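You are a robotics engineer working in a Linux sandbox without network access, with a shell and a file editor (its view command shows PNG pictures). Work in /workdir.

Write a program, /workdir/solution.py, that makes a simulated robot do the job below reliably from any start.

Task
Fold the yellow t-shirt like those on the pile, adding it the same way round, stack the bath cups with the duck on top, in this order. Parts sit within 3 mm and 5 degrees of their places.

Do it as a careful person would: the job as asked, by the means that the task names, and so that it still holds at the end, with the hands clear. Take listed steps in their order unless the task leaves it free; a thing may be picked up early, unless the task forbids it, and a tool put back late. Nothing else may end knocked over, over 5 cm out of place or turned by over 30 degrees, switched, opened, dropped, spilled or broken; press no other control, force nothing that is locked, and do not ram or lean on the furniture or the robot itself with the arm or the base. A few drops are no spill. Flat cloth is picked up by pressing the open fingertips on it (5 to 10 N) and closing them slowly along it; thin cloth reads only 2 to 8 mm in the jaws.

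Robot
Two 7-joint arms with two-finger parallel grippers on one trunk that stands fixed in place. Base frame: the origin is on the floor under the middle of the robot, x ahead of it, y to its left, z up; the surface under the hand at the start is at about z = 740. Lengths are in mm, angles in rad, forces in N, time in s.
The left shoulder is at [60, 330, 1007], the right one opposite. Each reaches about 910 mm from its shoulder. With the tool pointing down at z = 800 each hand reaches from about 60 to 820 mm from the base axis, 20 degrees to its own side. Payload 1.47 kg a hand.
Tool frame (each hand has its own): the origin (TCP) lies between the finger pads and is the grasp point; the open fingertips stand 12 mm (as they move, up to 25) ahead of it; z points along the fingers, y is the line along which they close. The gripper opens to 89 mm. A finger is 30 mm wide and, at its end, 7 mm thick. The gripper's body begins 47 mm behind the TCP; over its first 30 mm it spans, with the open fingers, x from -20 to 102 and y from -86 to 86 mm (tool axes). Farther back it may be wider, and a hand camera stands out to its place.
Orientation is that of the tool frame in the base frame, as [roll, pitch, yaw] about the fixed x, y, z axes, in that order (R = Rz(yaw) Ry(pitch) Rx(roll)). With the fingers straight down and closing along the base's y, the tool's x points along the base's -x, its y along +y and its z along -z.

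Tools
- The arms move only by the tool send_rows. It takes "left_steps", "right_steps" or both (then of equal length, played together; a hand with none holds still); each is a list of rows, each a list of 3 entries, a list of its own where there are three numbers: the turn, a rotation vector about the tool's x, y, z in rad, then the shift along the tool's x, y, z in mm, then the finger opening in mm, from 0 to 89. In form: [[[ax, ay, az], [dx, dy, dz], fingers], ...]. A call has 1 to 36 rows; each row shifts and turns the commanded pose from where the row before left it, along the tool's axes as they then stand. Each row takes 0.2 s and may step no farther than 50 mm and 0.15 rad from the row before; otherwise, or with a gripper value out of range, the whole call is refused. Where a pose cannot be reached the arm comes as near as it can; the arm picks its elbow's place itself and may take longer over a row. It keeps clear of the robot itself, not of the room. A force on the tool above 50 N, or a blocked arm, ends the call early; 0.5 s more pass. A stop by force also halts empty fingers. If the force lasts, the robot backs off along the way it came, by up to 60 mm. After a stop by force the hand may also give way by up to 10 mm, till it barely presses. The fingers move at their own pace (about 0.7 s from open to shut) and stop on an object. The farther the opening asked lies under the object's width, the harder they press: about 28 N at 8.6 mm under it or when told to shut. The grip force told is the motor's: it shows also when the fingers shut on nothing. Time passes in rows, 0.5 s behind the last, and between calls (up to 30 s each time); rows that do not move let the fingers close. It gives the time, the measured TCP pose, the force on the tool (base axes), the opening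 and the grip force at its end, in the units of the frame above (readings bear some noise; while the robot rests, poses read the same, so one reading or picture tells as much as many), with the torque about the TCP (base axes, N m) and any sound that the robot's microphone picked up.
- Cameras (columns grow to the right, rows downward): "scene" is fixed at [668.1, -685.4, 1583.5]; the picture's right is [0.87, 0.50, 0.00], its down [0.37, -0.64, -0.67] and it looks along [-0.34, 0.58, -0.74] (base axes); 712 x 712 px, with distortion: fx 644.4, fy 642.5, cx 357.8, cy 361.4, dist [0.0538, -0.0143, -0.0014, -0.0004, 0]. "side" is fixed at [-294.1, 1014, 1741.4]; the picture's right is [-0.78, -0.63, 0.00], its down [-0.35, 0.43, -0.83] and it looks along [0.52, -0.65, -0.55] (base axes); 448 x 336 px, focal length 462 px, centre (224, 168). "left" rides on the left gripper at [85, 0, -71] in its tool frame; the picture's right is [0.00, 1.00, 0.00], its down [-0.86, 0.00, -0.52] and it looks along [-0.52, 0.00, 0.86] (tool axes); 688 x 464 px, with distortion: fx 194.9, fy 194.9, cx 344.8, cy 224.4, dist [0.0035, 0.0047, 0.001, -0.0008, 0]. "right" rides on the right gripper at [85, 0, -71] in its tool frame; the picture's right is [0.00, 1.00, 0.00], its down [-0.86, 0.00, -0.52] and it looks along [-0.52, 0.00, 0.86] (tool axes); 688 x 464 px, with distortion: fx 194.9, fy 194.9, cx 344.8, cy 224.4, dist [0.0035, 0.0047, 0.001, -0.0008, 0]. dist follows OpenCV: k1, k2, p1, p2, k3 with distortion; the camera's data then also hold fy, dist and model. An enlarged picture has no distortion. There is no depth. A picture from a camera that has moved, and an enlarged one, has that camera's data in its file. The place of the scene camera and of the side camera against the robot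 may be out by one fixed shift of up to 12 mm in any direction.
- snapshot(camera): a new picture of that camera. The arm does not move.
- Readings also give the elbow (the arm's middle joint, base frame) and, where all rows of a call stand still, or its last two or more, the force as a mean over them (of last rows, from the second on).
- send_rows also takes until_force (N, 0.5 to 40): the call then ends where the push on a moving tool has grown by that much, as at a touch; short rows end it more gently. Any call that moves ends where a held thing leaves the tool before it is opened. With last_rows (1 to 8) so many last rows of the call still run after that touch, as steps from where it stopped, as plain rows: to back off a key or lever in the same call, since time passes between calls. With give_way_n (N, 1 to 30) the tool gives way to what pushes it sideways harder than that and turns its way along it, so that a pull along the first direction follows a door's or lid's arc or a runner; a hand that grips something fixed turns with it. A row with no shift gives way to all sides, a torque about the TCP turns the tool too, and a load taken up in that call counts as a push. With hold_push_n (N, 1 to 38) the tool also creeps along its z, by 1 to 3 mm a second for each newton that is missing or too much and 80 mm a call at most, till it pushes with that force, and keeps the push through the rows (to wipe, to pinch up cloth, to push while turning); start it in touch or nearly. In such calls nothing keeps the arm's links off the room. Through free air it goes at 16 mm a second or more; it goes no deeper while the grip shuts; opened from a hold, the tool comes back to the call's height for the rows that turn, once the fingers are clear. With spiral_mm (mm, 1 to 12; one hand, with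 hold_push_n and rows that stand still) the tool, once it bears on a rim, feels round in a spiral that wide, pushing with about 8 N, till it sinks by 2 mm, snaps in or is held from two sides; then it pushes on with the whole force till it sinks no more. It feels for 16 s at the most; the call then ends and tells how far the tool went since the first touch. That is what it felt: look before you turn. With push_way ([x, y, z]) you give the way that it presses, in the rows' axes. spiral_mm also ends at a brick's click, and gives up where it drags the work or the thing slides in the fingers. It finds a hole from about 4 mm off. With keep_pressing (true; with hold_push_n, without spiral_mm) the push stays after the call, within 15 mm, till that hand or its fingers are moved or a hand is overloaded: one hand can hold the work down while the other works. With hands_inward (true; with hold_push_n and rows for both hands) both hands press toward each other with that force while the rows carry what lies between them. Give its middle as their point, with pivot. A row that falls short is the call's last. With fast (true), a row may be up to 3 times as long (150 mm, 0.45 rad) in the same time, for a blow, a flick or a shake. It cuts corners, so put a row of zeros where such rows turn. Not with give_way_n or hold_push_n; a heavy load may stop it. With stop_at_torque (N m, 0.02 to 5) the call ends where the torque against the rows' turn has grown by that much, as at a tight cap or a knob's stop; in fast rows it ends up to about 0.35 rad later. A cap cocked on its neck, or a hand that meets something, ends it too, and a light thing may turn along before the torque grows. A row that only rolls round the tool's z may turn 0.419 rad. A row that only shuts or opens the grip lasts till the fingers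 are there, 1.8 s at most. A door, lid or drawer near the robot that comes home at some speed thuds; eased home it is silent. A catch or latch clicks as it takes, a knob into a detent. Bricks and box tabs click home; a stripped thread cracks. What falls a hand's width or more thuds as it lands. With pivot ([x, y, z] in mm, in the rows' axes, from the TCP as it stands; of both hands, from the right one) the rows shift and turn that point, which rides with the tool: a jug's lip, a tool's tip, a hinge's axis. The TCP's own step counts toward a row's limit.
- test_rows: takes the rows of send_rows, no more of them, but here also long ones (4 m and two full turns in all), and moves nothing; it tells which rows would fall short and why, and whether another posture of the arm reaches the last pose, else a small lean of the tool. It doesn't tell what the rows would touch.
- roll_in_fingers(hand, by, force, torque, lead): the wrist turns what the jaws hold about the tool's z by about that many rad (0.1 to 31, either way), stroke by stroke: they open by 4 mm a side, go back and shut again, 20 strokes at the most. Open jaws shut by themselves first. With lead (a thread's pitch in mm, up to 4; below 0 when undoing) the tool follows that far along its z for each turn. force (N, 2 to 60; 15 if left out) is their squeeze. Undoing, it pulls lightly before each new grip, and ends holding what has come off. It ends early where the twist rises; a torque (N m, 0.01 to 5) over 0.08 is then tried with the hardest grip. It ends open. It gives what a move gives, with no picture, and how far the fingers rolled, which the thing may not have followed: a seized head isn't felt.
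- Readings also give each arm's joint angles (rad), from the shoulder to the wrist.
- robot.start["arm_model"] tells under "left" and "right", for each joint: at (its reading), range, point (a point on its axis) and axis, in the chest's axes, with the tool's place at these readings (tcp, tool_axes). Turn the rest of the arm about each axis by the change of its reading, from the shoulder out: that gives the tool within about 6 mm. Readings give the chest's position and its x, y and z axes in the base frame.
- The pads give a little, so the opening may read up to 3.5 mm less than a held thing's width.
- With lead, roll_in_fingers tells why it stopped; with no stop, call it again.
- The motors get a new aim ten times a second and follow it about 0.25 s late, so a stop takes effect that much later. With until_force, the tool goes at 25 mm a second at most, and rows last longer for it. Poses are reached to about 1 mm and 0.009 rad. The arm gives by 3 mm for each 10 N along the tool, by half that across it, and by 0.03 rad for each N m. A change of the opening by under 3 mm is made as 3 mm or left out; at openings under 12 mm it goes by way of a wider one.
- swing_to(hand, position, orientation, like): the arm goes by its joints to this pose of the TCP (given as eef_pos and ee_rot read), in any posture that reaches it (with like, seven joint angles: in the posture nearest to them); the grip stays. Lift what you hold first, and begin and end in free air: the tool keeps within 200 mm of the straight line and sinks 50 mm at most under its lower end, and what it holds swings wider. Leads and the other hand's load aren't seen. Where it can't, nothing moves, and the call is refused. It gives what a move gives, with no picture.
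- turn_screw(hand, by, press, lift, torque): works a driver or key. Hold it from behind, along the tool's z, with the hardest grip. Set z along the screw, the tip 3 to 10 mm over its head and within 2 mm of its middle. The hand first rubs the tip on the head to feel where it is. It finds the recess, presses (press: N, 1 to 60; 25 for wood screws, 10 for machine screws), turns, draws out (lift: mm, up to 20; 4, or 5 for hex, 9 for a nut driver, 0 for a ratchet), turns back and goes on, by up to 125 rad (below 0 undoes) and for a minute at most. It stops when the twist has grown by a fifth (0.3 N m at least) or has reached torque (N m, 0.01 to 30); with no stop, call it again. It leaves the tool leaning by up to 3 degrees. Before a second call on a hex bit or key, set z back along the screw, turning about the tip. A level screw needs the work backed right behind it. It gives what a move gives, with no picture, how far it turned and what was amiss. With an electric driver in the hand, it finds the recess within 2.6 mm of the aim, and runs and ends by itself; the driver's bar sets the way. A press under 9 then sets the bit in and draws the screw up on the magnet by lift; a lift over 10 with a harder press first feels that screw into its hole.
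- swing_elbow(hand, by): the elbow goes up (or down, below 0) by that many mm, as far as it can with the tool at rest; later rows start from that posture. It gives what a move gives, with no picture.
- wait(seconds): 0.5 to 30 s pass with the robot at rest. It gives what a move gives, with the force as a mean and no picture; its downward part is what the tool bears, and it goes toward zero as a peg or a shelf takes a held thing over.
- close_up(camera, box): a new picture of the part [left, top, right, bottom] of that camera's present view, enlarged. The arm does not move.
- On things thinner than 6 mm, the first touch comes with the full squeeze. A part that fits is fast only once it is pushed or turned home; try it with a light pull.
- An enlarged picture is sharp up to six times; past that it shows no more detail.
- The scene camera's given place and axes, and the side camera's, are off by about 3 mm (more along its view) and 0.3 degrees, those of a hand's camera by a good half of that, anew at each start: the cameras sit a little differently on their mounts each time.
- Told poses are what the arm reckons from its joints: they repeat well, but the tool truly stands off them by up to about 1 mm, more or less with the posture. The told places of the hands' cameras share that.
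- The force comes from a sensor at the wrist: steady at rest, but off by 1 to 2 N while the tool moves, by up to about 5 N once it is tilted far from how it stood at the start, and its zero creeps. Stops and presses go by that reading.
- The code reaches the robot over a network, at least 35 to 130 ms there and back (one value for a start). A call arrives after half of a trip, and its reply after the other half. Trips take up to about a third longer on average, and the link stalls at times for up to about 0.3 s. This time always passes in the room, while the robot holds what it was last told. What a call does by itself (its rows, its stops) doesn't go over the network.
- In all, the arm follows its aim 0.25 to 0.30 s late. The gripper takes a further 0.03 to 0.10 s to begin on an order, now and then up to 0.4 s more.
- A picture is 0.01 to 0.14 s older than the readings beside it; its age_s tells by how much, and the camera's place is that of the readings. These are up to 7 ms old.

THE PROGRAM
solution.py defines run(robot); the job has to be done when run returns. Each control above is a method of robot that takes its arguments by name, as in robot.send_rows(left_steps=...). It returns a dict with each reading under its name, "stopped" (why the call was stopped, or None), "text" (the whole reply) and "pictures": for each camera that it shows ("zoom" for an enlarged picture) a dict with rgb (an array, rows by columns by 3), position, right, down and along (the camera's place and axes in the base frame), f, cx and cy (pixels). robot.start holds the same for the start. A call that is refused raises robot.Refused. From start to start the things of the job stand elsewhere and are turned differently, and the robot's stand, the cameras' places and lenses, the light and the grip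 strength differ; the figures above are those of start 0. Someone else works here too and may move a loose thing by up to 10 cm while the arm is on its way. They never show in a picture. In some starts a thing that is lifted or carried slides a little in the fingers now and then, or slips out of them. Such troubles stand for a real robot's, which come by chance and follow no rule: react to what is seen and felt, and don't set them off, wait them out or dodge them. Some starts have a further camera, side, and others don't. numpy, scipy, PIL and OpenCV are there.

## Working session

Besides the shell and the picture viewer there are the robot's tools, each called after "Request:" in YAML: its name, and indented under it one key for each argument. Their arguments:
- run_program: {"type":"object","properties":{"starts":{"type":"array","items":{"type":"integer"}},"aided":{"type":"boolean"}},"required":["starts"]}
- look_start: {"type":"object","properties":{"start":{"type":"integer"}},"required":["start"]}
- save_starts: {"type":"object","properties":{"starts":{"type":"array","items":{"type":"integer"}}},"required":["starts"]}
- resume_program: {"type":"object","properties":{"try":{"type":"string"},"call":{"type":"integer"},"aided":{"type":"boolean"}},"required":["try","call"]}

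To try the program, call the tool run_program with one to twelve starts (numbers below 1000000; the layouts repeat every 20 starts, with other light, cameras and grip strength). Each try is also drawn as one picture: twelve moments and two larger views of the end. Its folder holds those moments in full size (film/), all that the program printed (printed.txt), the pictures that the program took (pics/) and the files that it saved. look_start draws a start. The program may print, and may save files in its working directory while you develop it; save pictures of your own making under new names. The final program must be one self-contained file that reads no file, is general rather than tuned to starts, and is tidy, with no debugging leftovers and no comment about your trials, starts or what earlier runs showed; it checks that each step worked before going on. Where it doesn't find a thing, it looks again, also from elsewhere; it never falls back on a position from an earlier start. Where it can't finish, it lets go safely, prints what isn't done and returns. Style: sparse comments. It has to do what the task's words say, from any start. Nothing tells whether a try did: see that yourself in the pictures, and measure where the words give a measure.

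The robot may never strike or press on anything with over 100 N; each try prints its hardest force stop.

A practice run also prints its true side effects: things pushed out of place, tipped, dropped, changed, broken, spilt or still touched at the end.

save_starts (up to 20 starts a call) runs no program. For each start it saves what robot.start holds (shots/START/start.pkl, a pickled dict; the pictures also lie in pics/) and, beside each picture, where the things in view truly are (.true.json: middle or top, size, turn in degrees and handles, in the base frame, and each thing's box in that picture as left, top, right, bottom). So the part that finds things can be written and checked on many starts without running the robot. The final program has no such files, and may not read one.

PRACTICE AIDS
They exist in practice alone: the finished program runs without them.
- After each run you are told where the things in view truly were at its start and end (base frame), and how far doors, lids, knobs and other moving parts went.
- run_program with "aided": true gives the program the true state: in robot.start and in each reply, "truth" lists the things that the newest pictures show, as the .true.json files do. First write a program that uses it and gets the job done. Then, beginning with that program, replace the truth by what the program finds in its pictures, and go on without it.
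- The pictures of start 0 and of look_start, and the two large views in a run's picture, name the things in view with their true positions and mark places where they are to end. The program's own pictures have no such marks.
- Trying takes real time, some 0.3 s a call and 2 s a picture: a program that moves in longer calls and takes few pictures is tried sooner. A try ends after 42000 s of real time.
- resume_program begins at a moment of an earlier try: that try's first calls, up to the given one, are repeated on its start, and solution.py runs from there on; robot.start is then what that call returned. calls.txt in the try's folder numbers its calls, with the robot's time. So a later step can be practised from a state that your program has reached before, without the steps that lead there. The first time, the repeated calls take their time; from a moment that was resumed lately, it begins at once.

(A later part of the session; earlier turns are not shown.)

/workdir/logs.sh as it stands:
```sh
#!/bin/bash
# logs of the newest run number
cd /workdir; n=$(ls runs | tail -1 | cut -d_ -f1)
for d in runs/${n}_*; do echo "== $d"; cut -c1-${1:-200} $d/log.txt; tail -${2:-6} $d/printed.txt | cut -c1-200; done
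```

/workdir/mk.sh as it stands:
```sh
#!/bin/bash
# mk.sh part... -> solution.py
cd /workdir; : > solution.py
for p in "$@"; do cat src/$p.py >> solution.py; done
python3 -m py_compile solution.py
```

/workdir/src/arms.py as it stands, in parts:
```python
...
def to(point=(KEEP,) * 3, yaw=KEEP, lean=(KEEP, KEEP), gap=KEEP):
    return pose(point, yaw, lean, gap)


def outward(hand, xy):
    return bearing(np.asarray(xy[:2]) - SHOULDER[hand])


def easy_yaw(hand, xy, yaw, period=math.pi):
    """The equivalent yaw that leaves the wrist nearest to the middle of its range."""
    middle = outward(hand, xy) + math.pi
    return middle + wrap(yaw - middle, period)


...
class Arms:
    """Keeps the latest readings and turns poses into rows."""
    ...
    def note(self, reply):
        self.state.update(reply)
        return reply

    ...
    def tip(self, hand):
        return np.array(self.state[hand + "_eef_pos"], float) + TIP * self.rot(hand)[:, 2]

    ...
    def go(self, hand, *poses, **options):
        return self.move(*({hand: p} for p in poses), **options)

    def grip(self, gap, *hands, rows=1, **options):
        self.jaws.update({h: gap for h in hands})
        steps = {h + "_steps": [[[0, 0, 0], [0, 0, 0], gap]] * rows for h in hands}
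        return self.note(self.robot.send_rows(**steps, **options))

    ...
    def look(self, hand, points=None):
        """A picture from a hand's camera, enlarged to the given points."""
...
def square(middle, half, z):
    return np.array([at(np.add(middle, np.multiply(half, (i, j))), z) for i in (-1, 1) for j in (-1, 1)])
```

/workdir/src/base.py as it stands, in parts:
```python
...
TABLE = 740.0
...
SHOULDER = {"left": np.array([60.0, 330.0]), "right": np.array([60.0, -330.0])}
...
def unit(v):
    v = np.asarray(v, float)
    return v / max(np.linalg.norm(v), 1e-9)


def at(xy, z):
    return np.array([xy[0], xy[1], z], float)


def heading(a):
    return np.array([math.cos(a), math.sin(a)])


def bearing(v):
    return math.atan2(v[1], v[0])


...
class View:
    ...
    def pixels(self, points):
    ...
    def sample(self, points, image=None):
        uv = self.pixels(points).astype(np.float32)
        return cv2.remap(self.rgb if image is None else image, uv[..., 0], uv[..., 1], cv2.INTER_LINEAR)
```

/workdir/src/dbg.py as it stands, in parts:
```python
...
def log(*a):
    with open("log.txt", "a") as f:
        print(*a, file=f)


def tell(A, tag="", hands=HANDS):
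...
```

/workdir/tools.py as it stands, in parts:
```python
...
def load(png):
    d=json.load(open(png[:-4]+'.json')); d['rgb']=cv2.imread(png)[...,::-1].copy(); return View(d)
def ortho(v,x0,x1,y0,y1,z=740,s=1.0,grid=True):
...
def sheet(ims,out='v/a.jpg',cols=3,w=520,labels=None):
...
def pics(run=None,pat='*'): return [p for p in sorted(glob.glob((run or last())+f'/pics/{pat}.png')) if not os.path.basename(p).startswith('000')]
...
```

View /workdir/start0/pics/000_scene.png

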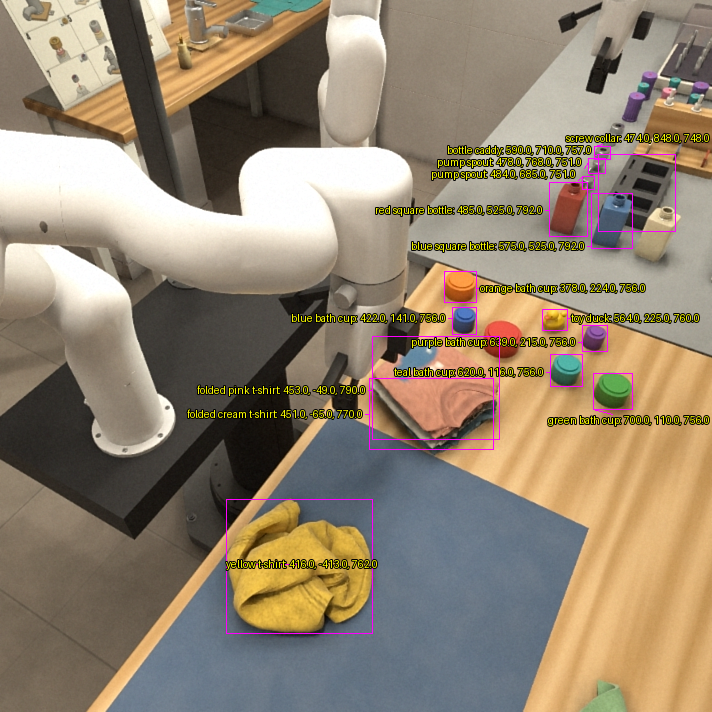

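```bash
cd /workdir; cp src/e.py src/e_spread.py; cat > src/e.py <<'E'


def run(robot):
    A = Arms(robot)
    A.go("right", to(at(A.tip("right"), 1000)), to((450, -420, 1000)))
    A.go("left", to(at(A.tip("left"), 1000)), to((560, 130, 1040), math.pi, (0, 0), 89))
    A.look("left", square((560, 130), (260, 170), TABLE))
    def things():
        return {t["name"].split()[0] if "cup" in t["name"] else t["name"]: t for t in A.state["truth"]}
    T = things()
    log([t for t in T.values() if "duck" in t["name"] or "red bath" in t["name"]])
    off = 0.0 if T["orange"]["centre"][0] > 370 else 3.0
    base = np.array(T["red"]["centre"][:2])
    top = 773
    for name in ("orange", "green", "teal", "blue", "purple", "toy duck"):
        t = T[name]
        p = np.array(t["centre"][:2]); d = t["size"][0]
        yaw = bearing(p - base) + math.pi
        yaw = easy_yaw("left", p, yaw, 2 * math.pi)
        if abs(yaw - comfortable("left", p)) > 2:
            yaw = easy_yaw("left", p, yaw)
        if "duck" in name:
            yaw = easy_yaw("left", p, math.radians(t["yaw"]) + math.pi / 2)
        lean = (0, 0)
        if np.linalg.norm(p - SHOULDER["left"]) > 700:
            yaw = comfortable("left", p); lean = -0.25 * heading(yaw)
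        A.go("left", to(at(A.tip("left"), top + 60)), to(at(p, top + 60), yaw, lean, d + 20), to(at(p, 800)))
        A.look("left", square(p, 45, 760))
        A.go("left", to(at(p, 750)), speed=25)
        A.grip(d - 6, "left", rows=2); tell(A, "grip " + name, ["left"]); log("   grasp", A.state["left_grasp_force"])
        A.go("left", to(at(p, top + 50)), to(at(base + 70 * heading(yaw), top + 50)))
        A.look("left")
        A.look("left", square(base + 35 * heading(yaw), 80, top + 30))
        q = base + off * heading(yaw + 0.8)
        A.go("left", to(at(q, top + 22)))
        A.go("left", to(at(q, top - 5)), until_force=4, speed=4); tell(A, "touch", ["left"])
        A.grip(d + 16, "left", rows=2)
        A.go("left", to(at(q, top + 65)))
        A.look("left", square(base, 45, top + 20))
        u = things().get(name); log("   ", name, u and (u["centre"], u["foot_top_z"], u["tilt"], u["yaw"]), things().get("red", {}).get("centre"))
        top = u["foot_top_z"][1] if u else top + 29
    A.go("left", to((400, 130, 1000)))
    A.note(robot.close_up(camera="scene", box=[440, 200, 640, 400]))


def comfortable(hand, xy):
    return outward(hand, xy) + math.pi
E
./mk.sh base arms dbg e
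```

```text
(no output)
```

Request:
run_program:
  starts: [0,9]
  aided: true

```text
start 0: the program ran to its end; ended at 86 s after 77 calls; force stops 5, the hardest at 68 N; side effects: bath cup blue on the floor; bath cup orange is still touched; bath cup teal is still touched; picture: runs/023_start0/film.png
truly, at the start (base frame, mm): yellow t-shirt middle [416.0, -413.0, 762.0], its own corners (two of the hem, then the upper outer ends) [[443.0, -366.0, 742.0], [473.0, -426.0, 742.0], [445.0, -461.0, 741.0], [350.0, -334.0, 741.0]], the middle of its top edge [423.0, -442.0, 770.0], 28% lying open; orange bath cup middle [378.0, 224.0, 756.0], turned 90.0 degrees; green bath cup middle [700.0, 110.0, 756.0], turned 119.0 degrees; teal bath cup middle [620.0, 116.0, 756.0], turned 79.0 degrees; blue bath cup middle [422.0, 141.0, 756.0], turned 116.0 degrees; purple bath cup middle [639.0, 215.0, 756.0], turned 89.0 degrees; toy duck middle [564.0, 225.0, 760.0], turned -34.0 degrees; pump spout middle [484.0, 685.0, 751.0], turned 10.0 degrees; pump spout middle [488.0, 603.0, 751.0], turned 25.0 degrees; red square bottle middle [485.0, 525.0, 792.0], turned -87.0 degrees; pump spout middle [478.0, 768.0, 751.0], turned -15.0 degrees; bottle caddy middle [590.0, 710.0, 757.0], turned -90.0 degrees; blue square bottle middle [575.0, 525.0, 792.0], turned -84.0 degrees; folded pink t-shirt middle [453.0, -49.0, 790.0], turned -110.0 degrees; folded cream t-shirt middle [451.0, -65.0, 770.0], turned -108.0 degrees; screw collar middle [474.0, 848.0, 748.0], turned 90.0 degrees
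truly, at the end (base frame, mm): yellow t-shirt middle [416.0, -413.0, 762.0], its own corners (two of the hem, then the upper outer ends) [[443.0, -366.0, 742.0], [473.0, -426.0, 742.0], [445.0, -461.0, 741.0], [350.0, -334.0, 741.0]], the middle of its top edge [423.0, -442.0, 770.0], 28% lying open; orange bath cup middle [397.0, 125.0, 994.0], turned 156.0 degrees; green bath cup middle [402.0, 131.0, 1023.0], turned -176.0 degrees; teal bath cup middle [407.0, 136.0, 1052.0], turned 140.0 degrees; blue bath cup middle [-1241.0, -1616.0, 21.0], turned 4.0 degrees; purple bath cup middle [667.0, 242.0, 756.0], turned 90.0 degrees; toy duck middle [559.0, 222.0, 752.0], turned -107.0 degrees; folded pink t-shirt middle [453.0, -49.0, 790.0], turned -110.0 degrees; folded cream t-shirt middle [451.0, -65.0, 770.0], turned -108.0 degrees; folded blue t-shirt middle [458.0, -60.0, 750.0], turned -111.0 degrees; red bath cup middle [671.0, 182.0, 756.0], turned 90.0 degrees

start 9: the program ran to its end; ended at 96 s after 77 calls; force stops 0; side effects: none; picture: runs/023_start9/film.png
truly, at the start (base frame, mm): yellow t-shirt middle [416.0, -413.0, 762.0], its own corners (two of the hem, then the upper outer ends) [[443.0, -366.0, 742.0], [473.0, -426.0, 742.0], [445.0, -461.0, 741.0], [350.0, -334.0, 741.0]], the middle of its top edge [423.0, -442.0, 770.0], 28% lying open; orange bath cup middle [349.0, 219.0, 756.0], turned 92.0 degrees; green bath cup middle [698.0, 21.0, 756.0], turned 122.0 degrees; teal bath cup middle [568.0, 223.0, 756.0], turned 120.0 degrees; blue bath cup middle [364.0, 123.0, 756.0], turned 114.0 degrees; purple bath cup middle [716.0, 99.0, 756.0], turned 71.0 degrees; toy duck middle [441.0, 214.0, 760.0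], turned -52.0 degrees; folded pink t-shirt middle [511.0, -57.0, 790.0], turned -84.0 degrees; red bath cup middle [500.0, 130.0, 756.0], turned 90.0 degrees; folded cream t-shirt middle [515.0, -60.0, 770.0], turned -82.0 degrees; folded blue t-shirt middle [520.0, -55.0, 750.0], turned -85.0 degrees
truly, at the end (base frame, mm): yellow t-shirt middle [416.0, -413.0, 762.0], its own corners (two of the hem, then the upper outer ends) [[443.0, -366.0, 742.0], [473.0, -426.0, 742.0], [445.0, -461.0, 741.0], [350.0, -334.0, 741.0]], the middle of its top edge [423.0, -442.0, 770.0], 28% lying open; orange bath cup middle [382.0, 178.0, 756.0], turned 89.0 degrees; green bath cup middle [407.0, 123.0, 756.0], turned 60.0 degrees; teal bath cup middle [316.0, 123.0, 756.0], turned 68.0 degrees; blue bath cup middle [118.0, 123.0, 62.0], turned 119.0 degrees; purple bath cup middle [497.0, 128.0, 789.0], turned 71.0 degrees; toy duck middle [500.0, 127.0, 826.0], turned -52.0 degrees; red bath cup middle [501.0, 130.0, 756.0], turned 90.0 degrees; folded pink t-shirt middle [511.0, -57.0, 790.0], turned -84.0 degrees; folded cream t-shirt middle [515.0, -60.0, 770.0], turned -82.0 degrees; folded blue t-shirt middle [520.0, -55.0, 750.0], turned -85.0 degrees
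```

```bash
cd /workdir; ./logs.sh 260 3
```

```text
== runs/023_start0
[{'name': 'toy duck', 'centre': [564.0, 225.0, 760.0], 'size': [33.0, 51.0, 41.0], 'yaw': -34.0, 'tilt': 0, 'foot_top_z': [740.0, 781.0]}, {'name': 'red bath cup', 'centre': [500.0, 130.0, 756.0], 'size': [66.0, 64.0, 33.0], 'yaw': 90.0, 'tilt': 0, 'foot_top_z
[13|13.1] grip orange L[378 225 750] y2.48 l0.01 o58.1 f[ 0.1  0.1 -0.2]
   grasp 17.1
[21|17.8] touch L[500 130 780] y2.48 l0.00 o58.1 f[0.  0.  0.2] touch
    orange ([501.0, 130.0, 786.0], [770.0, 803.0], 0, 90.0) [501.0, 130.0, 756.0]
[30|25.2] grip green L[699 111 750] y3.04 l0.00 o52.4 f[ 0.   0.  -0.2]
   grasp 16.9
[43|32.2] touch L[500 130 810] y3.04 l0.00 o52.4 f[-0.2 -0.1  0.5] touch
    green ([501.0, 130.0, 816.0], [800.0, 833.0], 0, 119.0) [501.0, 130.0, 756.0]
[51|39.4] grip teal L[620 116 751] y3.03 l0.00 o47.1 f[ 0.  -0.1  0. ]
   grasp 16.0
[62|44.7] touch L[500 130 840] y3.02 l0.00 o46.7 f[0.  0.1 0.6] touch
    teal ([500.0, 130.0, 846.0], [830.0, 863.0], 0, 75.0) [501.0, 130.0, 756.0]
[71|50.8] NOT ARRIVED L[432 138 762] y3.01 l0.06 o60.8 f[ 1.5  1.2 18.2] R[ 449 -420 1000] y6.28 l0.00 o88.9 f[-0.1  0.3 -0.3]
      ["left joints allow a turn about the tool's z of: [4.189, -2.793]"]
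[82|52.7] grip blue L[432 137 762] y3.01 l0.06 o40.3 f[ 2.5  0.6 17.5]
   grasp 16.9
[87|54.3] NOT ARRIVED L[430 141 900] y3.01 l0.00 o40.3 f[ 0.1 -0.2 -0.2] R[ 449 -420 1000] y6.28 l0.00 o88.9 f[ 0.1  0.2 -0.3]
      ["left joints allow a turn about the tool's z of: [3.316, -2.793]"]
[94|57.6] touch L[500 130 884] y3.01 l0.00 o40.3 f[ 0.1 -0.1  0. ] touch
   ! ['heard: thud']
   ! ['heard: thud, thud']
    blue ([470.0, -188.0, 24.0], [-2.0, 49.0], 103, -91.0) [497.0, 132.0, 756.0]
[101|61.1] NOT ARRIVED L[503 130 793] y3.01 l0.22 o58.1 f[-0.9  0.6  2.6] R[ 449 -420 1000] y6.28 l0.00 o88.9 f[-0.3  0.5 -0.3] STOP stopped in row 5 (left hand): the force on the tool passed its limit at 61 N (the readings are from after the stop); the comman
      ["left joints allow a turn about the tool's z of: [4.189, -2.793]", 'stops so far: 1, the hardest at 61 N', 'stopped in row 5 (left hand): the force on the tool passed its limit at 61 N (the readings are from after the stop); the commanded pose is now th
[110|63.2] NOT ARRIVED L[631 193 793] y3.00 l0.23 o58.1 f[ 1.1 -1.2  2.6] R[ 450 -420 1000] y6.28 l0.00 o88.9 f[ 0.4  0.4 -0.7] STOP stopped in row 7 (left hand): the force on the tool passed its limit at 57 N (the readings are from after the stop); the comman
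      ["left joints allow a turn about the tool's z of: [3.84, -3.665]", 'stops so far: 2, the hardest at 61 N', 'stopped in row 7 (left hand): the force on the tool passed its limit at 57 N (the readings are from after the stop); the commanded pose is now the
[114|64.2] grip purple L[631 194 793] y3.00 l0.23 o58.1 f[-0.7  0.4  4. ]
   grasp 27.1
[125|66.5] NOT ARRIVED L[648 194 795] y3.01 l0.30 o58.1 f[-0.9  0.   3.8] R[ 449 -420 1000] y6.28 l0.00 o88.9 f[ 0.2  0.5 -0.5] STOP stopped in row 3 (left hand): the force on the tool passed its limit at 62 N (the readings are from after the stop); the comman
      ["left joints allow a turn about the tool's z of: [3.84, -3.665]", 'stops so far: 3, the hardest at 62 N', 'stopped in row 3 (left hand): the force on the tool passed its limit at 62 N (the readings are from after the stop); the commanded pose is now the
[131|67.6] NOT ARRIVED L[658 192 798] y3.01 l0.38 o58.1 f[-1.7 -0.1  4.7] R[ 449 -420 1000] y6.28 l0.00 o88.9 f[ 0.2  0.4 -0.4] STOP stopped in row 3 (left hand): the force on the tool passed its limit at 68 N (the readings are from after the stop); the comman
      ["left joints allow a turn about the tool's z of: [3.84, -3.84]", 'stops so far: 4, the hardest at 68 N', 'stopped in row 3 (left hand): the force on the tool passed its limit at 68 N (the readings are from after the stop); the commanded pose is now the 
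[135|68.7] touch L[659 192 798] y3.01 l0.39 o58.1 f[-0.7  0.3  1.6] touch
[146|71.7] NOT ARRIVED L[670 185 801] y3.02 l0.52 o58.1 f[ 0.1 -0.5  2.6] R[ 449 -420 1000] y6.28 l0.00 o88.9 f[ 0.4  0.1 -0.7] STOP stopped in row 2 (left hand): the force on the tool passed its limit at 66 N (the readings are from after the stop); the comman
      ["left joints allow a turn about the tool's z of: [4.014, -3.84]", 'stops so far: 5, the hardest at 68 N', 'stopped in row 2 (left hand): the force on the tool passed its limit at 66 N (the readings are from after the stop); the commanded pose is now the
    purple ([667.0, 242.0, 756.0], [740.0, 773.0], 0, 90.0) [672.0, 182.0, 756.0]
[161|75.9] NOT ARRIVED L[566 224 767] y4.13 l0.00 o58.1 f[-15.3  -2.1  36.8] R[ 448 -420 1000] y6.28 l0.00 o88.9 f[ 0.   0.6 -0.5]
      ["left joints allow a turn about the tool's z of: [4.887, -2.618]", 'stops so far: 5, the hardest at 68 N']
[164|76.8] grip toy duck L[567 224 767] y4.13 l0.01 o58.1 f[-13.6  -2.2  35.5]
   grasp 27.2
[172|79.0] NOT ARRIVED L[458  73 808] y4.12 l0.00 o58.1 f[ 0.  -0.2 -0.9] R[ 449 -420 1000] y6.28 l0.00 o88.9 f[ 0.2  0.3 -0.5]
      ["left joints allow a turn about the tool's z of: [4.538, -2.269]", 'stops so far: 5, the hardest at 68 N']
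[183|82.1] touch L[500 131 768] y4.12 l0.00 o58.1 f[ 0.1 -0.3 -0.5]
    toy duck ([559.0, 222.0, 752.0], [721.0, 783.0], 115, -107.0) [671.0, 182.0, 756.0]
== runs/023_start9
[{'name': 'toy duck', 'centre': [441.0, 214.0, 760.0], 'size': [33.0, 51.0, 41.0], 'yaw': -52.0, 'tilt': 0, 'foot_top_z': [740.0, 781.0]}, {'name': 'red bath cup', 'centre': [500.0, 130.0, 756.0], 'size': [66.0, 64.0, 33.0], 'yaw': 90.0, 'tilt': 0, 'foot_top_z
[12|13.0] grip orange L[349 219 750] y2.61 l0.00 o53.6 f[-0.1  0.   0. ]
   grasp 0.0
[18|18.2] touch L[497 129 770] y2.61 l0.00 o53.6 f[-0.1 -0.4  0.6] touch
    orange ([381.0, 183.0, 756.0], [740.0, 773.0], 0, 92.0) [500.0, 130.0, 756.0]
[27|26.2] grip green L[698  21 748] y2.69 l0.25 o52.8 f[ 0.4 -0.2 -0.4]
   grasp 17.8
[38|33.2] touch L[497 130 781] y2.69 l0.25 o52.8 f[ 0.4 -0.3  0. ] touch
    green ([497.0, 129.0, 789.0], [773.0, 806.0], 0, 122.0) [501.0, 130.0, 756.0]
[48|42.5] grip teal L[568 223 750] y4.08 l0.00 o47.2 f[ 0.1 -0.1 -0.2]
   grasp 19.8
[57|47.6] touch L[500 126 816] y4.08 l0.01 o47.2 f[0.  0.  0.5] touch
    teal ([501.0, 127.0, 821.0], [802.0, 840.0], 4, 120.0) [501.0, 130.0, 756.0]
[68|56.3] grip blue L[366 122 753] y3.20 l0.01 o34.1 f[-0.9  0.1  4.6] STOP stopped in row 1 (left hand): the held thing left the tool; the commanded pose is now the measured one
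   grasp 1.0
[74|61.4] touch L[497 128 835] y3.20 l0.01 o36.0 f[ 0.  -0.1  0. ]
    blue ([364.0, 131.0, 756.0], [740.0, 773.0], 0, 106.0) [501.0, 130.0, 756.0]
[85|70.5] grip purple L[715  99 749] y3.00 l0.00 o34.8 f[0.1 0.  0.2]
   grasp 18.2
   ! ['heard: thud']
[100|77.4] touch L[497 128 782] y3.00 l0.00 o34.8 f[-0.1  0.   0.3] touch
    purple ([498.0, 128.0, 789.0], [773.0, 806.0], 0, 71.0) [501.0, 130.0, 756.0]
[114|87.0] grip toy duck L[440 215 750] y3.81 l0.00 o33.1 f[0.1 0.2 0. ]
   grasp 25.2
[125|92.0] touch L[500 127 815] y3.81 l0.00 o33.1 f[0.  0.  0.6] touch
    toy duck ([500.0, 127.0, 826.0], [806.0, 847.0], 0, -52.0) [501.0, 130.0, 756.0]
```

View /workdir/runs/023_start9/film.png

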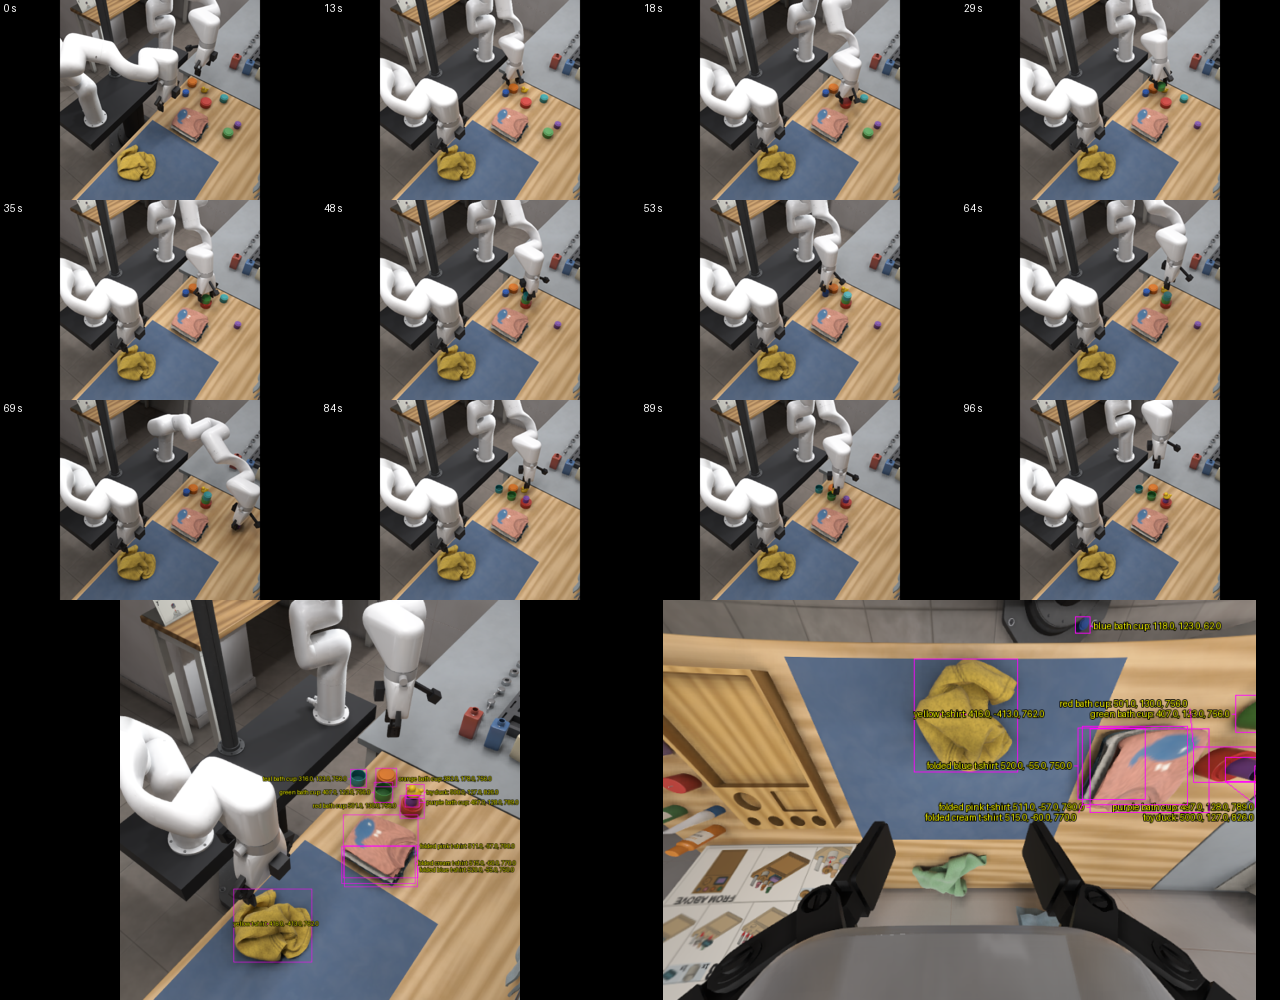

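```bash
cd /workdir; python3 - <<'E'
from tools import *
a=pics('runs/023_start0'); b=pics('runs/023_start9')
print([os.path.basename(p)[:-4] for p in a]); 
ps=a[:9]+a[11:13]+b[-9:]
sheet([cv2.resize(load(p).rgb,(480,400)) for p in ps],cols=4,w=480,labels=[p.split('/')[1][9:]+' '+os.path.basename(p)[:-4]+str(load(p).rgb.shape) for p in ps])
E
```

```text
['004_zoom', '006_zoom', '011_left', '012_zoom', '018_zoom', '020_zoom', '025_left', '026_zoom', '032_zoom', '035_zoom', '039_left', '041_zoom', '047_zoom', '049_zoom', '054_left', '055_zoom', '061_zoom', '063_zoom', '068_left', '069_zoom', '075_left', '077_zoom', '082_left', '083_zoom', '089_zoom', '091_zoom']
```

View /workdir/v/a.jpg

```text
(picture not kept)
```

```bash
cd /workdir
python3 - <<'E'
from tools import *
b=pics('runs/023_start9'); a=pics('runs/023_start0')
ims=[load(b[0]).rgb,load(b[1]).rgb]
ims.append(ortho(load(a[3]),524,604,185,265,752,0.15,False))
ims.append(ortho(load(a[7]),524,604,185,265,752,0.15,False))
ims.append(load(b[-1]).rgb[330:560,290:520])
ims.append(ortho(load(b[-5]),401,481,174,254,752,0.15,False))
for i in (2,3,5):
    cv2.drawMarker(ims[i],(266,266),(0,0,255),cv2.MARKER_CROSS,15,1)
sheet(ims,cols=3,w=533)
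for p in (a[3],a[7],b[-5],b[-1]): print(load(p).origin)
E
```

```text
[511.7 120.6 918.9]
[515.7 127.9 950.6]
[508.6 266.7 896.5]
[ 840.6 -745.6 1881.1]
```

View /workdir/v/a.jpg

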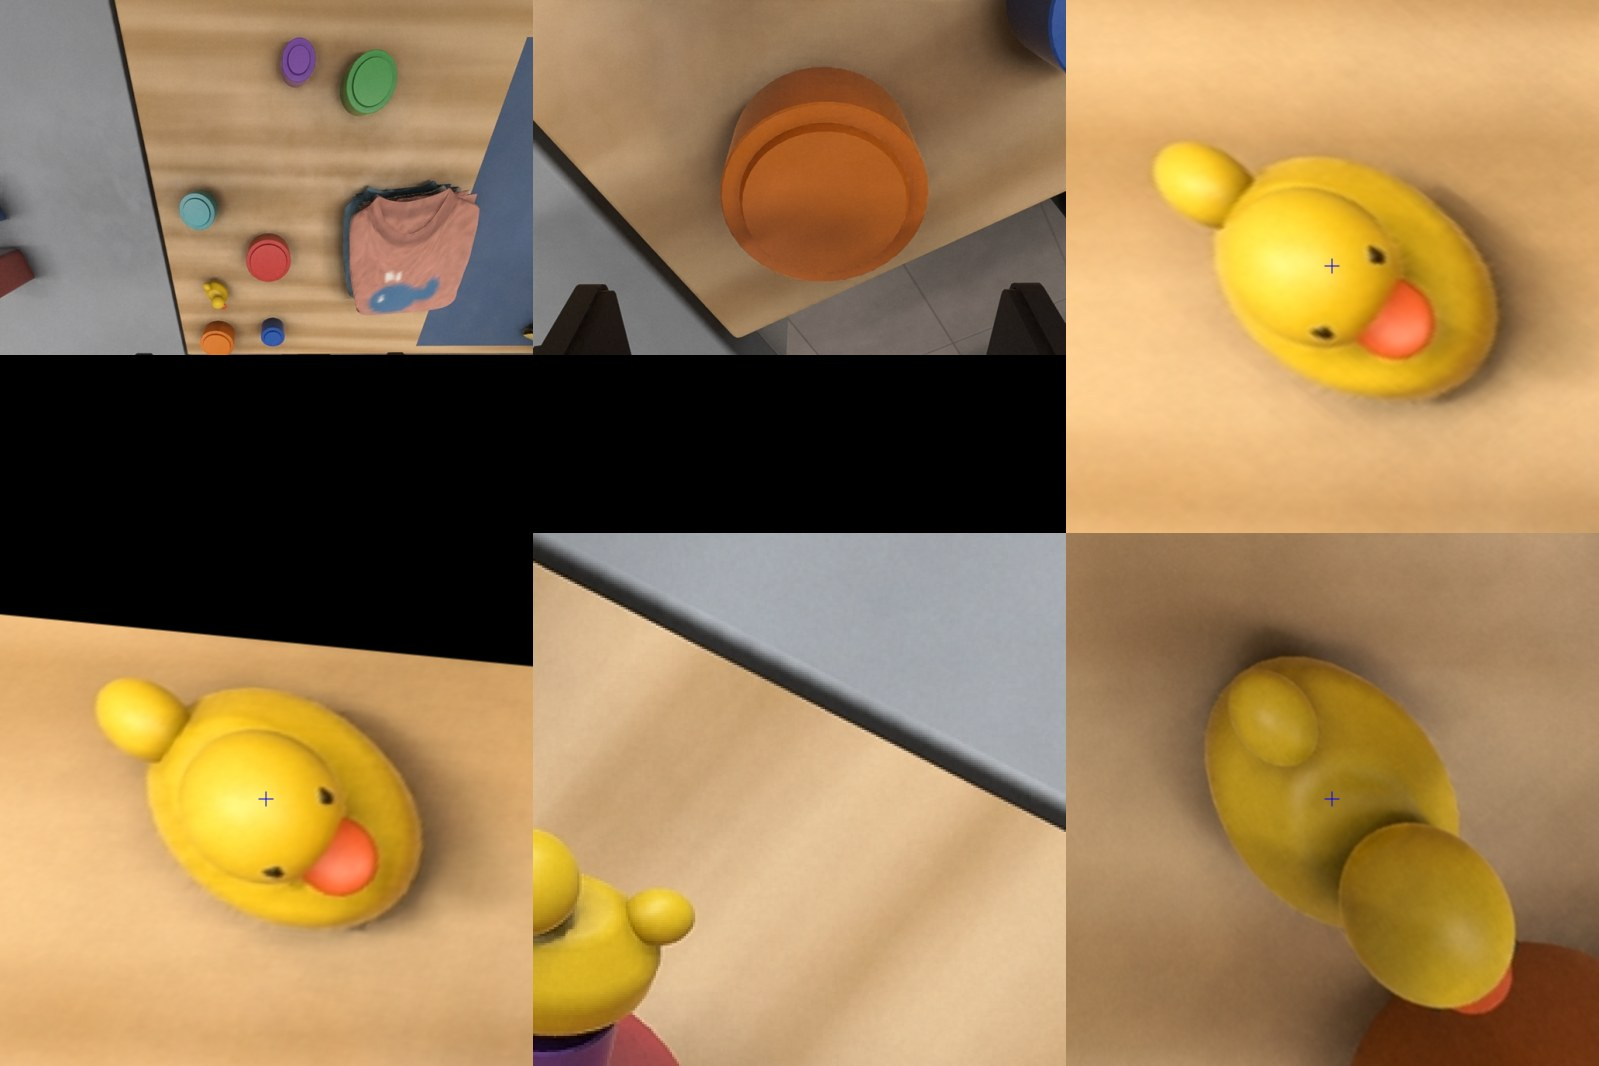

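```bash
cd /workdir; cat > /tmp/c.py <<'E'
import sys; sys.path.insert(0,'/workdir')
from tools import *
from scipy.optimize import minimize
a=pics('runs/023_start0'); b=pics('runs/023_start9')
def ring(v,img,c,r,ang,d=0.3):
    e=np.stack([np.cos(ang),np.sin(ang),0*ang],-1)
    p=np.asarray(c)+e*r
    s=lambda q:v.sample(q[None],img)[0]
    return np.linalg.norm(s(p+d*e)-s(p-d*e),axis=-1)
for p,c,R in ((a[1],(378,224,770),30),(a[5],(700,110,770),27),(a[9],(620,116,770),24),(b[1],(349,219,770),30),(b[-9],(716,99,770),18),(a[2+2],(501,130,800),30)):
    v=load(p); img=cv2.GaussianBlur(np.sqrt(v.rgb.astype(np.float32)),(0,0),1.2)
    ang=np.linspace(0,2*np.pi,120,endpoint=False)
    near=bearing(v.origin-np.array(c))
    best=max(((np.sqrt(ring(v,img,np.add(c,(i,j,0)),r,ang)).mean(),i,j,r) for i in np.arange(-3,3,.4) for j in np.arange(-3,3,.4) for r in np.arange(R-1,R+1,.3)))
    o=minimize(lambda q:-np.sqrt(ring(v,img,np.add(c,(q[0],q[1],0)),q[2],ang)).mean(),best[1:],method='Nelder-Mead',options=dict(initial_simplex=np.array(best[1:])+np.vstack([np.zeros(3),np.eye(3)*.3]))).x
    cc=np.add(c,(o[0],o[1],0)); na=near+np.linspace(-1,1,40)
    rs=np.arange(R-9,R+2,.05); pk=lambda z,an,lo,hi:max((r for r in rs if lo<r<hi),key=lambda r:ring(v,img,cc+(0,0,z),r,an).mean())
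    print(os.path.basename(p),o.round(2).tolist(),'bossfoot',round(pk(0,na,R-6.9,R-3),2),'bosstop',round(pk(3,na,R-6.9,R-3),2),'bosstop sides',round(pk(3,np.r_[near+np.linspace(1.3,1.8,9),near-np.linspace(1.3,1.8,9)],R-8,R-3),2),'rim',round(pk(-30,na,R-3,R+2),2))
E
python3 /tmp/c.py; python3 - <<'E'
from tools import *
b=pics('runs/023_start9'); a=pics('runs/023_start0')
sheet([ortho(load(b[-3]),367,447,83,163,773,0.15,False),ortho(load(b[-6]),367,447,83,163,773,0.15,False),load(b[-1]).rgb[400:650,100:400]],cols=3,w=533)
E
```

```text
006_zoom.png [1.16, -2.31, 28.46] bossfoot 23.1 bosstop 24.1 bosstop sides 22.0 rim 28.25
020_zoom.png [2.06, -0.7, 25.41] bossfoot 20.1 bosstop 21.15 bosstop sides 19.0 rim 25.2
035_zoom.png [2.1, -1.12, 22.48] bossfoot 17.15 bosstop 18.0 bosstop sides 16.1 rim 22.25
006_zoom.png [2.83, -1.01, 29.18] bossfoot 25.75 bosstop 26.7 bosstop sides 23.3 rim 31.95
064_zoom.png [0.9, -0.49, 17.1] bossfoot 11.45 bosstop 12.85 bosstop sides 10.55 rim 17.2
018_zoom.png [0.66, -1.45, 28.49] bossfoot 23.1 bosstop 24.1 bosstop sides 22.05 rim 28.4
```

View /workdir/v/a.jpg

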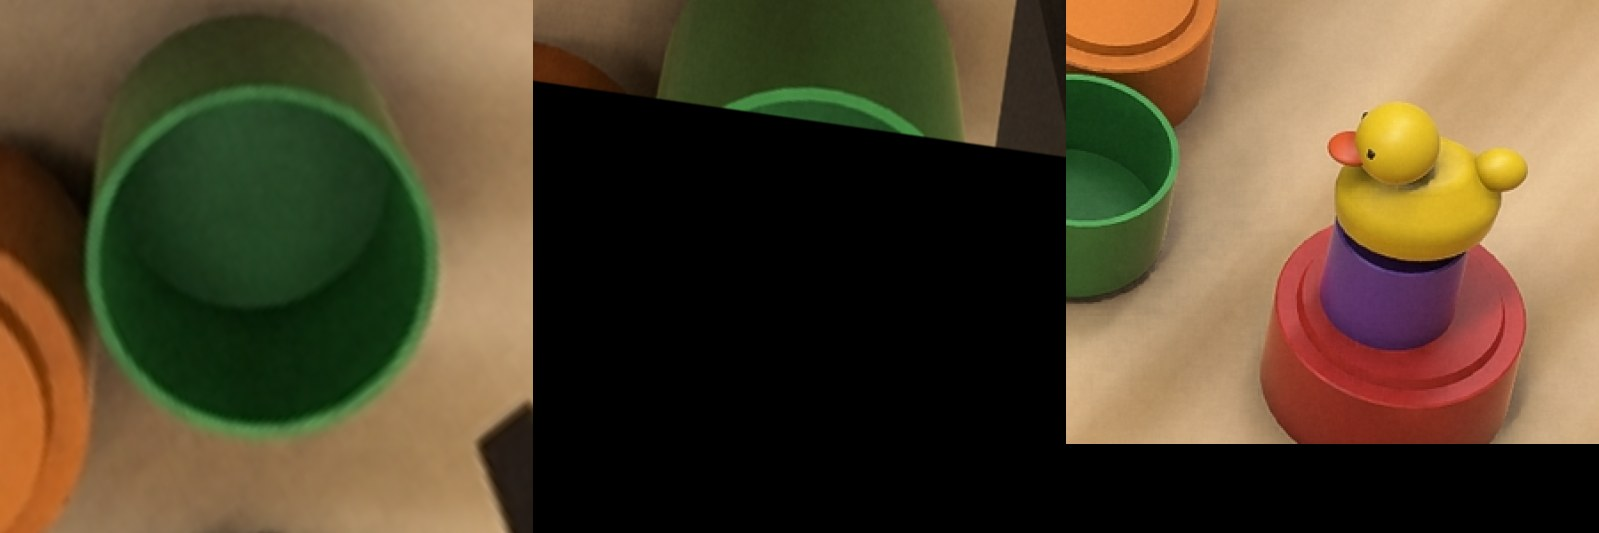

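```bash
cd /workdir; cat > /tmp/c.py <<'E'
import sys; sys.path.insert(0,'/workdir')
from tools import *
from scipy.optimize import minimize
a=pics('runs/023_start0'); b=pics('runs/023_start9')
def ring(v,img,c,r,ang,d=0.25):
    e=np.stack([np.cos(ang),np.sin(ang),0*ang],-1)
    p=np.asarray(c)+e*r
    s=lambda q:v.sample(q[None],img)[0]
    return np.linalg.norm(s(p+d*e)-s(p-d*e),axis=-1)
for p,c,R in ((a[1],(379.2,221.7,770),29),(a[5],(702,109.3,770),26),(a[9],(622,115,770),23),(a[4],(501.6,128.6,800),29),(b[1],(351.8,218,770),29),(b[-9],(717,98.5,770),17)):
    v=load(p); img=cv2.GaussianBlur(np.sqrt(v.rgb.astype(np.float32)),(0,0),1.0)
    ang=np.linspace(0,2*np.pi,120,endpoint=False)
    near=bearing(v.origin-np.array(c)); ray=unit(np.array(c)-v.origin)
    x0=max((np.array(c)+ray*t for t in np.arange(-5,5,.5)),key=lambda q:np.sqrt(ring(v,img,q,R,ang)).mean())
    cc=minimize(lambda q:-np.sqrt(ring(v,img,q,R,ang)).mean(),x0,method='Nelder-Mead',options=dict(initial_simplex=x0+np.vstack([np.zeros(3),np.eye(3)*.3]))).x
    na=near+np.linspace(-1.2,1.2,60)
    out=[]
    g=[(ring(v,img,cc+(0,0,z),r,near+np.linspace(-1.7,1.7,90)).mean(),z,r-R) for z in np.arange(-1,5,.2) for r in np.arange(R-8,R-4,.1)]
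    for lo,hi in((-2,1.3),(1.7,6)): out.append(np.round(max(x for x in g if lo<x[1]<hi),2).tolist())
    g=[(ring(v,img,cc+(0,0,z),r,na).mean(),z,r-R) for z in np.arange(-33,-27,.2) for r in np.arange(R-1.5,R+1.5,.1)]
    print(os.path.basename(p),cc.round(2).tolist(),out,np.round(max(g),2).tolist())
v=load(a[1]); cv2.imwrite('v/a.jpg',cv2.resize(v.rgb[110:400,200:510,::-1],None,fx=3.5,fy=3.5,interpolation=cv2.INTER_CUBIC))
E
python3 /tmp/c.py
```

```text
006_zoom.png [377.95, 222.63, 767.67] [[1.68, 0.6, -5.4], [2.19, 3.4, -6.6]] [1.46, -28.8, 0.3]
020_zoom.png [700.13, 109.45, 767.11] [[1.84, 0.4, -5.4], [2.08, 3.4, -6.6]] [1.17, -30.0, 0.0]
035_zoom.png [620.26, 115.08, 767.2] [[0.66, 0.4, -5.4], [0.99, 3.4, -6.6]] [1.31, -29.2, 0.2]
018_zoom.png [500.51, 129.44, 797.63] [[1.77, 0.4, -5.4], [2.07, 3.4, -6.6]] [1.44, -28.6, 0.3]
006_zoom.png [352.37, 217.76, 770.75] [[0.31, -1.0, -4.1], [0.28, 1.8, -4.1]] [0.29, -27.2, -0.5]
064_zoom.png [717.35, 98.47, 770.69] [[1.57, 0.8, -5.3], [1.69, 3.6, -6.5]] [1.24, -29.6, 0.2]
```

View /workdir/v/a.jpg

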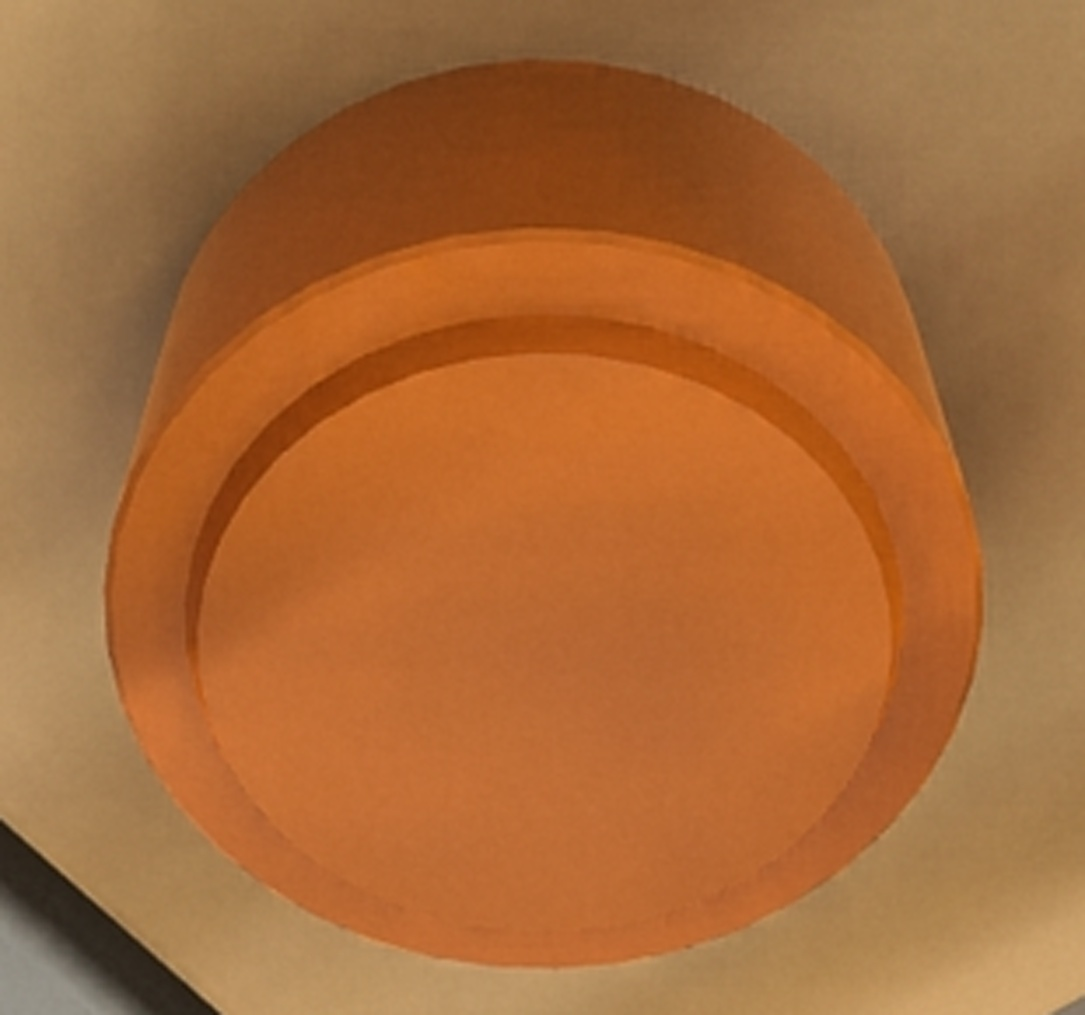

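```bash
cd /workdir; cat > /tmp/c.py <<'E'
import sys; sys.path.insert(0,'/workdir')
from tools import *
import collections
S=collections.defaultdict(list)
for s in range(20):
  for cam in ('scene','side','left','right'):
    f=glob.glob(f'shots/{s}/pics/*{cam}.true.json')
    if not f: continue
    T=json.load(open(f[0]))['things']; v=load(f[0].replace('.true.json','.png'))
    L=np.log(v.rgb.astype(np.float32)+4); C=np.dstack([L[...,0]-L[...,1],L[...,2]-L[...,1]])
    g=np.array([(x,y,740.) for x in range(330,800,20) for y in range(40,270,20)])
    px=v.pixels(g); ok=(px>0).all(1)&(px<v.rgb.shape[1::-1]).all(1)
    if ok.mean()<.7: continue
    wood=np.median(v.sample(g[ok][None],C)[0],0); S['wood '+cam].append(wood)
    if cam in('right',): continue
    for t in T:
        if ('bath cup' in t['name'] or 'duck' in t['name']) and 'box' in t:
            l,u,r,d=t['box']; w,h=(r-l)//4,(d-u)//4
            c=C[u+h:d-h,l+w:r-w].reshape(-1,2)
            if len(c)<4: continue
            c=np.median(c,0)-wood+(0.22,-0.4)
            S[t['name']].append((math.degrees(bearing(c)),np.linalg.norm(c)))
np.set_printoptions(precision=2)
for k,x in S.items():
    x=np.array(x)
    if 'teal' in k: x[:,0]%=360
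    print(k,len(x),np.percentile(x[:,0],[0,10,50,90,100]),np.percentile(x[:,1],[0,10,50,90,100]))
E
python3 /tmp/c.py
```

```text
wood scene 20 [0.13 0.17 0.21 0.24 0.25] [-0.4  -0.35 -0.32 -0.29 -0.28]
orange bath cup 59 [-66.58 -61.14 -57.11 -49.02 -43.36] [0.51 0.61 0.93 1.15 1.24]
green bath cup 60 [-131.01 -130.13 -128.85 -123.04 -119.39] [0.45 0.61 0.93 1.04 1.06]
teal bath cup 60 [183.99 184.41 186.96 193.07 203.89] [0.3  0.46 0.75 1.   1.03]
blue bath cup 58 [115.37 121.76 126.46 130.68 132.37] [0.07 0.35 0.5  0.59 0.65]
purple bath cup 60 [40.8  44.5  48.52 51.03 52.65] [0.32 0.41 0.7  0.79 0.83]
toy duck 60 [-82.65 -81.6  -80.73 -79.63 -79.22] [1.14 1.29 1.4  1.47 1.54]
wood side 20 [0.15 0.16 0.21 0.24 0.25] [-0.43 -0.38 -0.33 -0.29 -0.26]
wood left 20 [0.15 0.18 0.21 0.24 0.25] [-0.42 -0.38 -0.34 -0.31 -0.26]
wood right 20 [0.12 0.16 0.22 0.24 0.26] [-0.39 -0.38 -0.34 -0.31 -0.27]
red bath cup 45 [-15.84 -12.6  -11.03 -10.12  -9.94] [0.5  0.69 1.   1.1  1.12]
```

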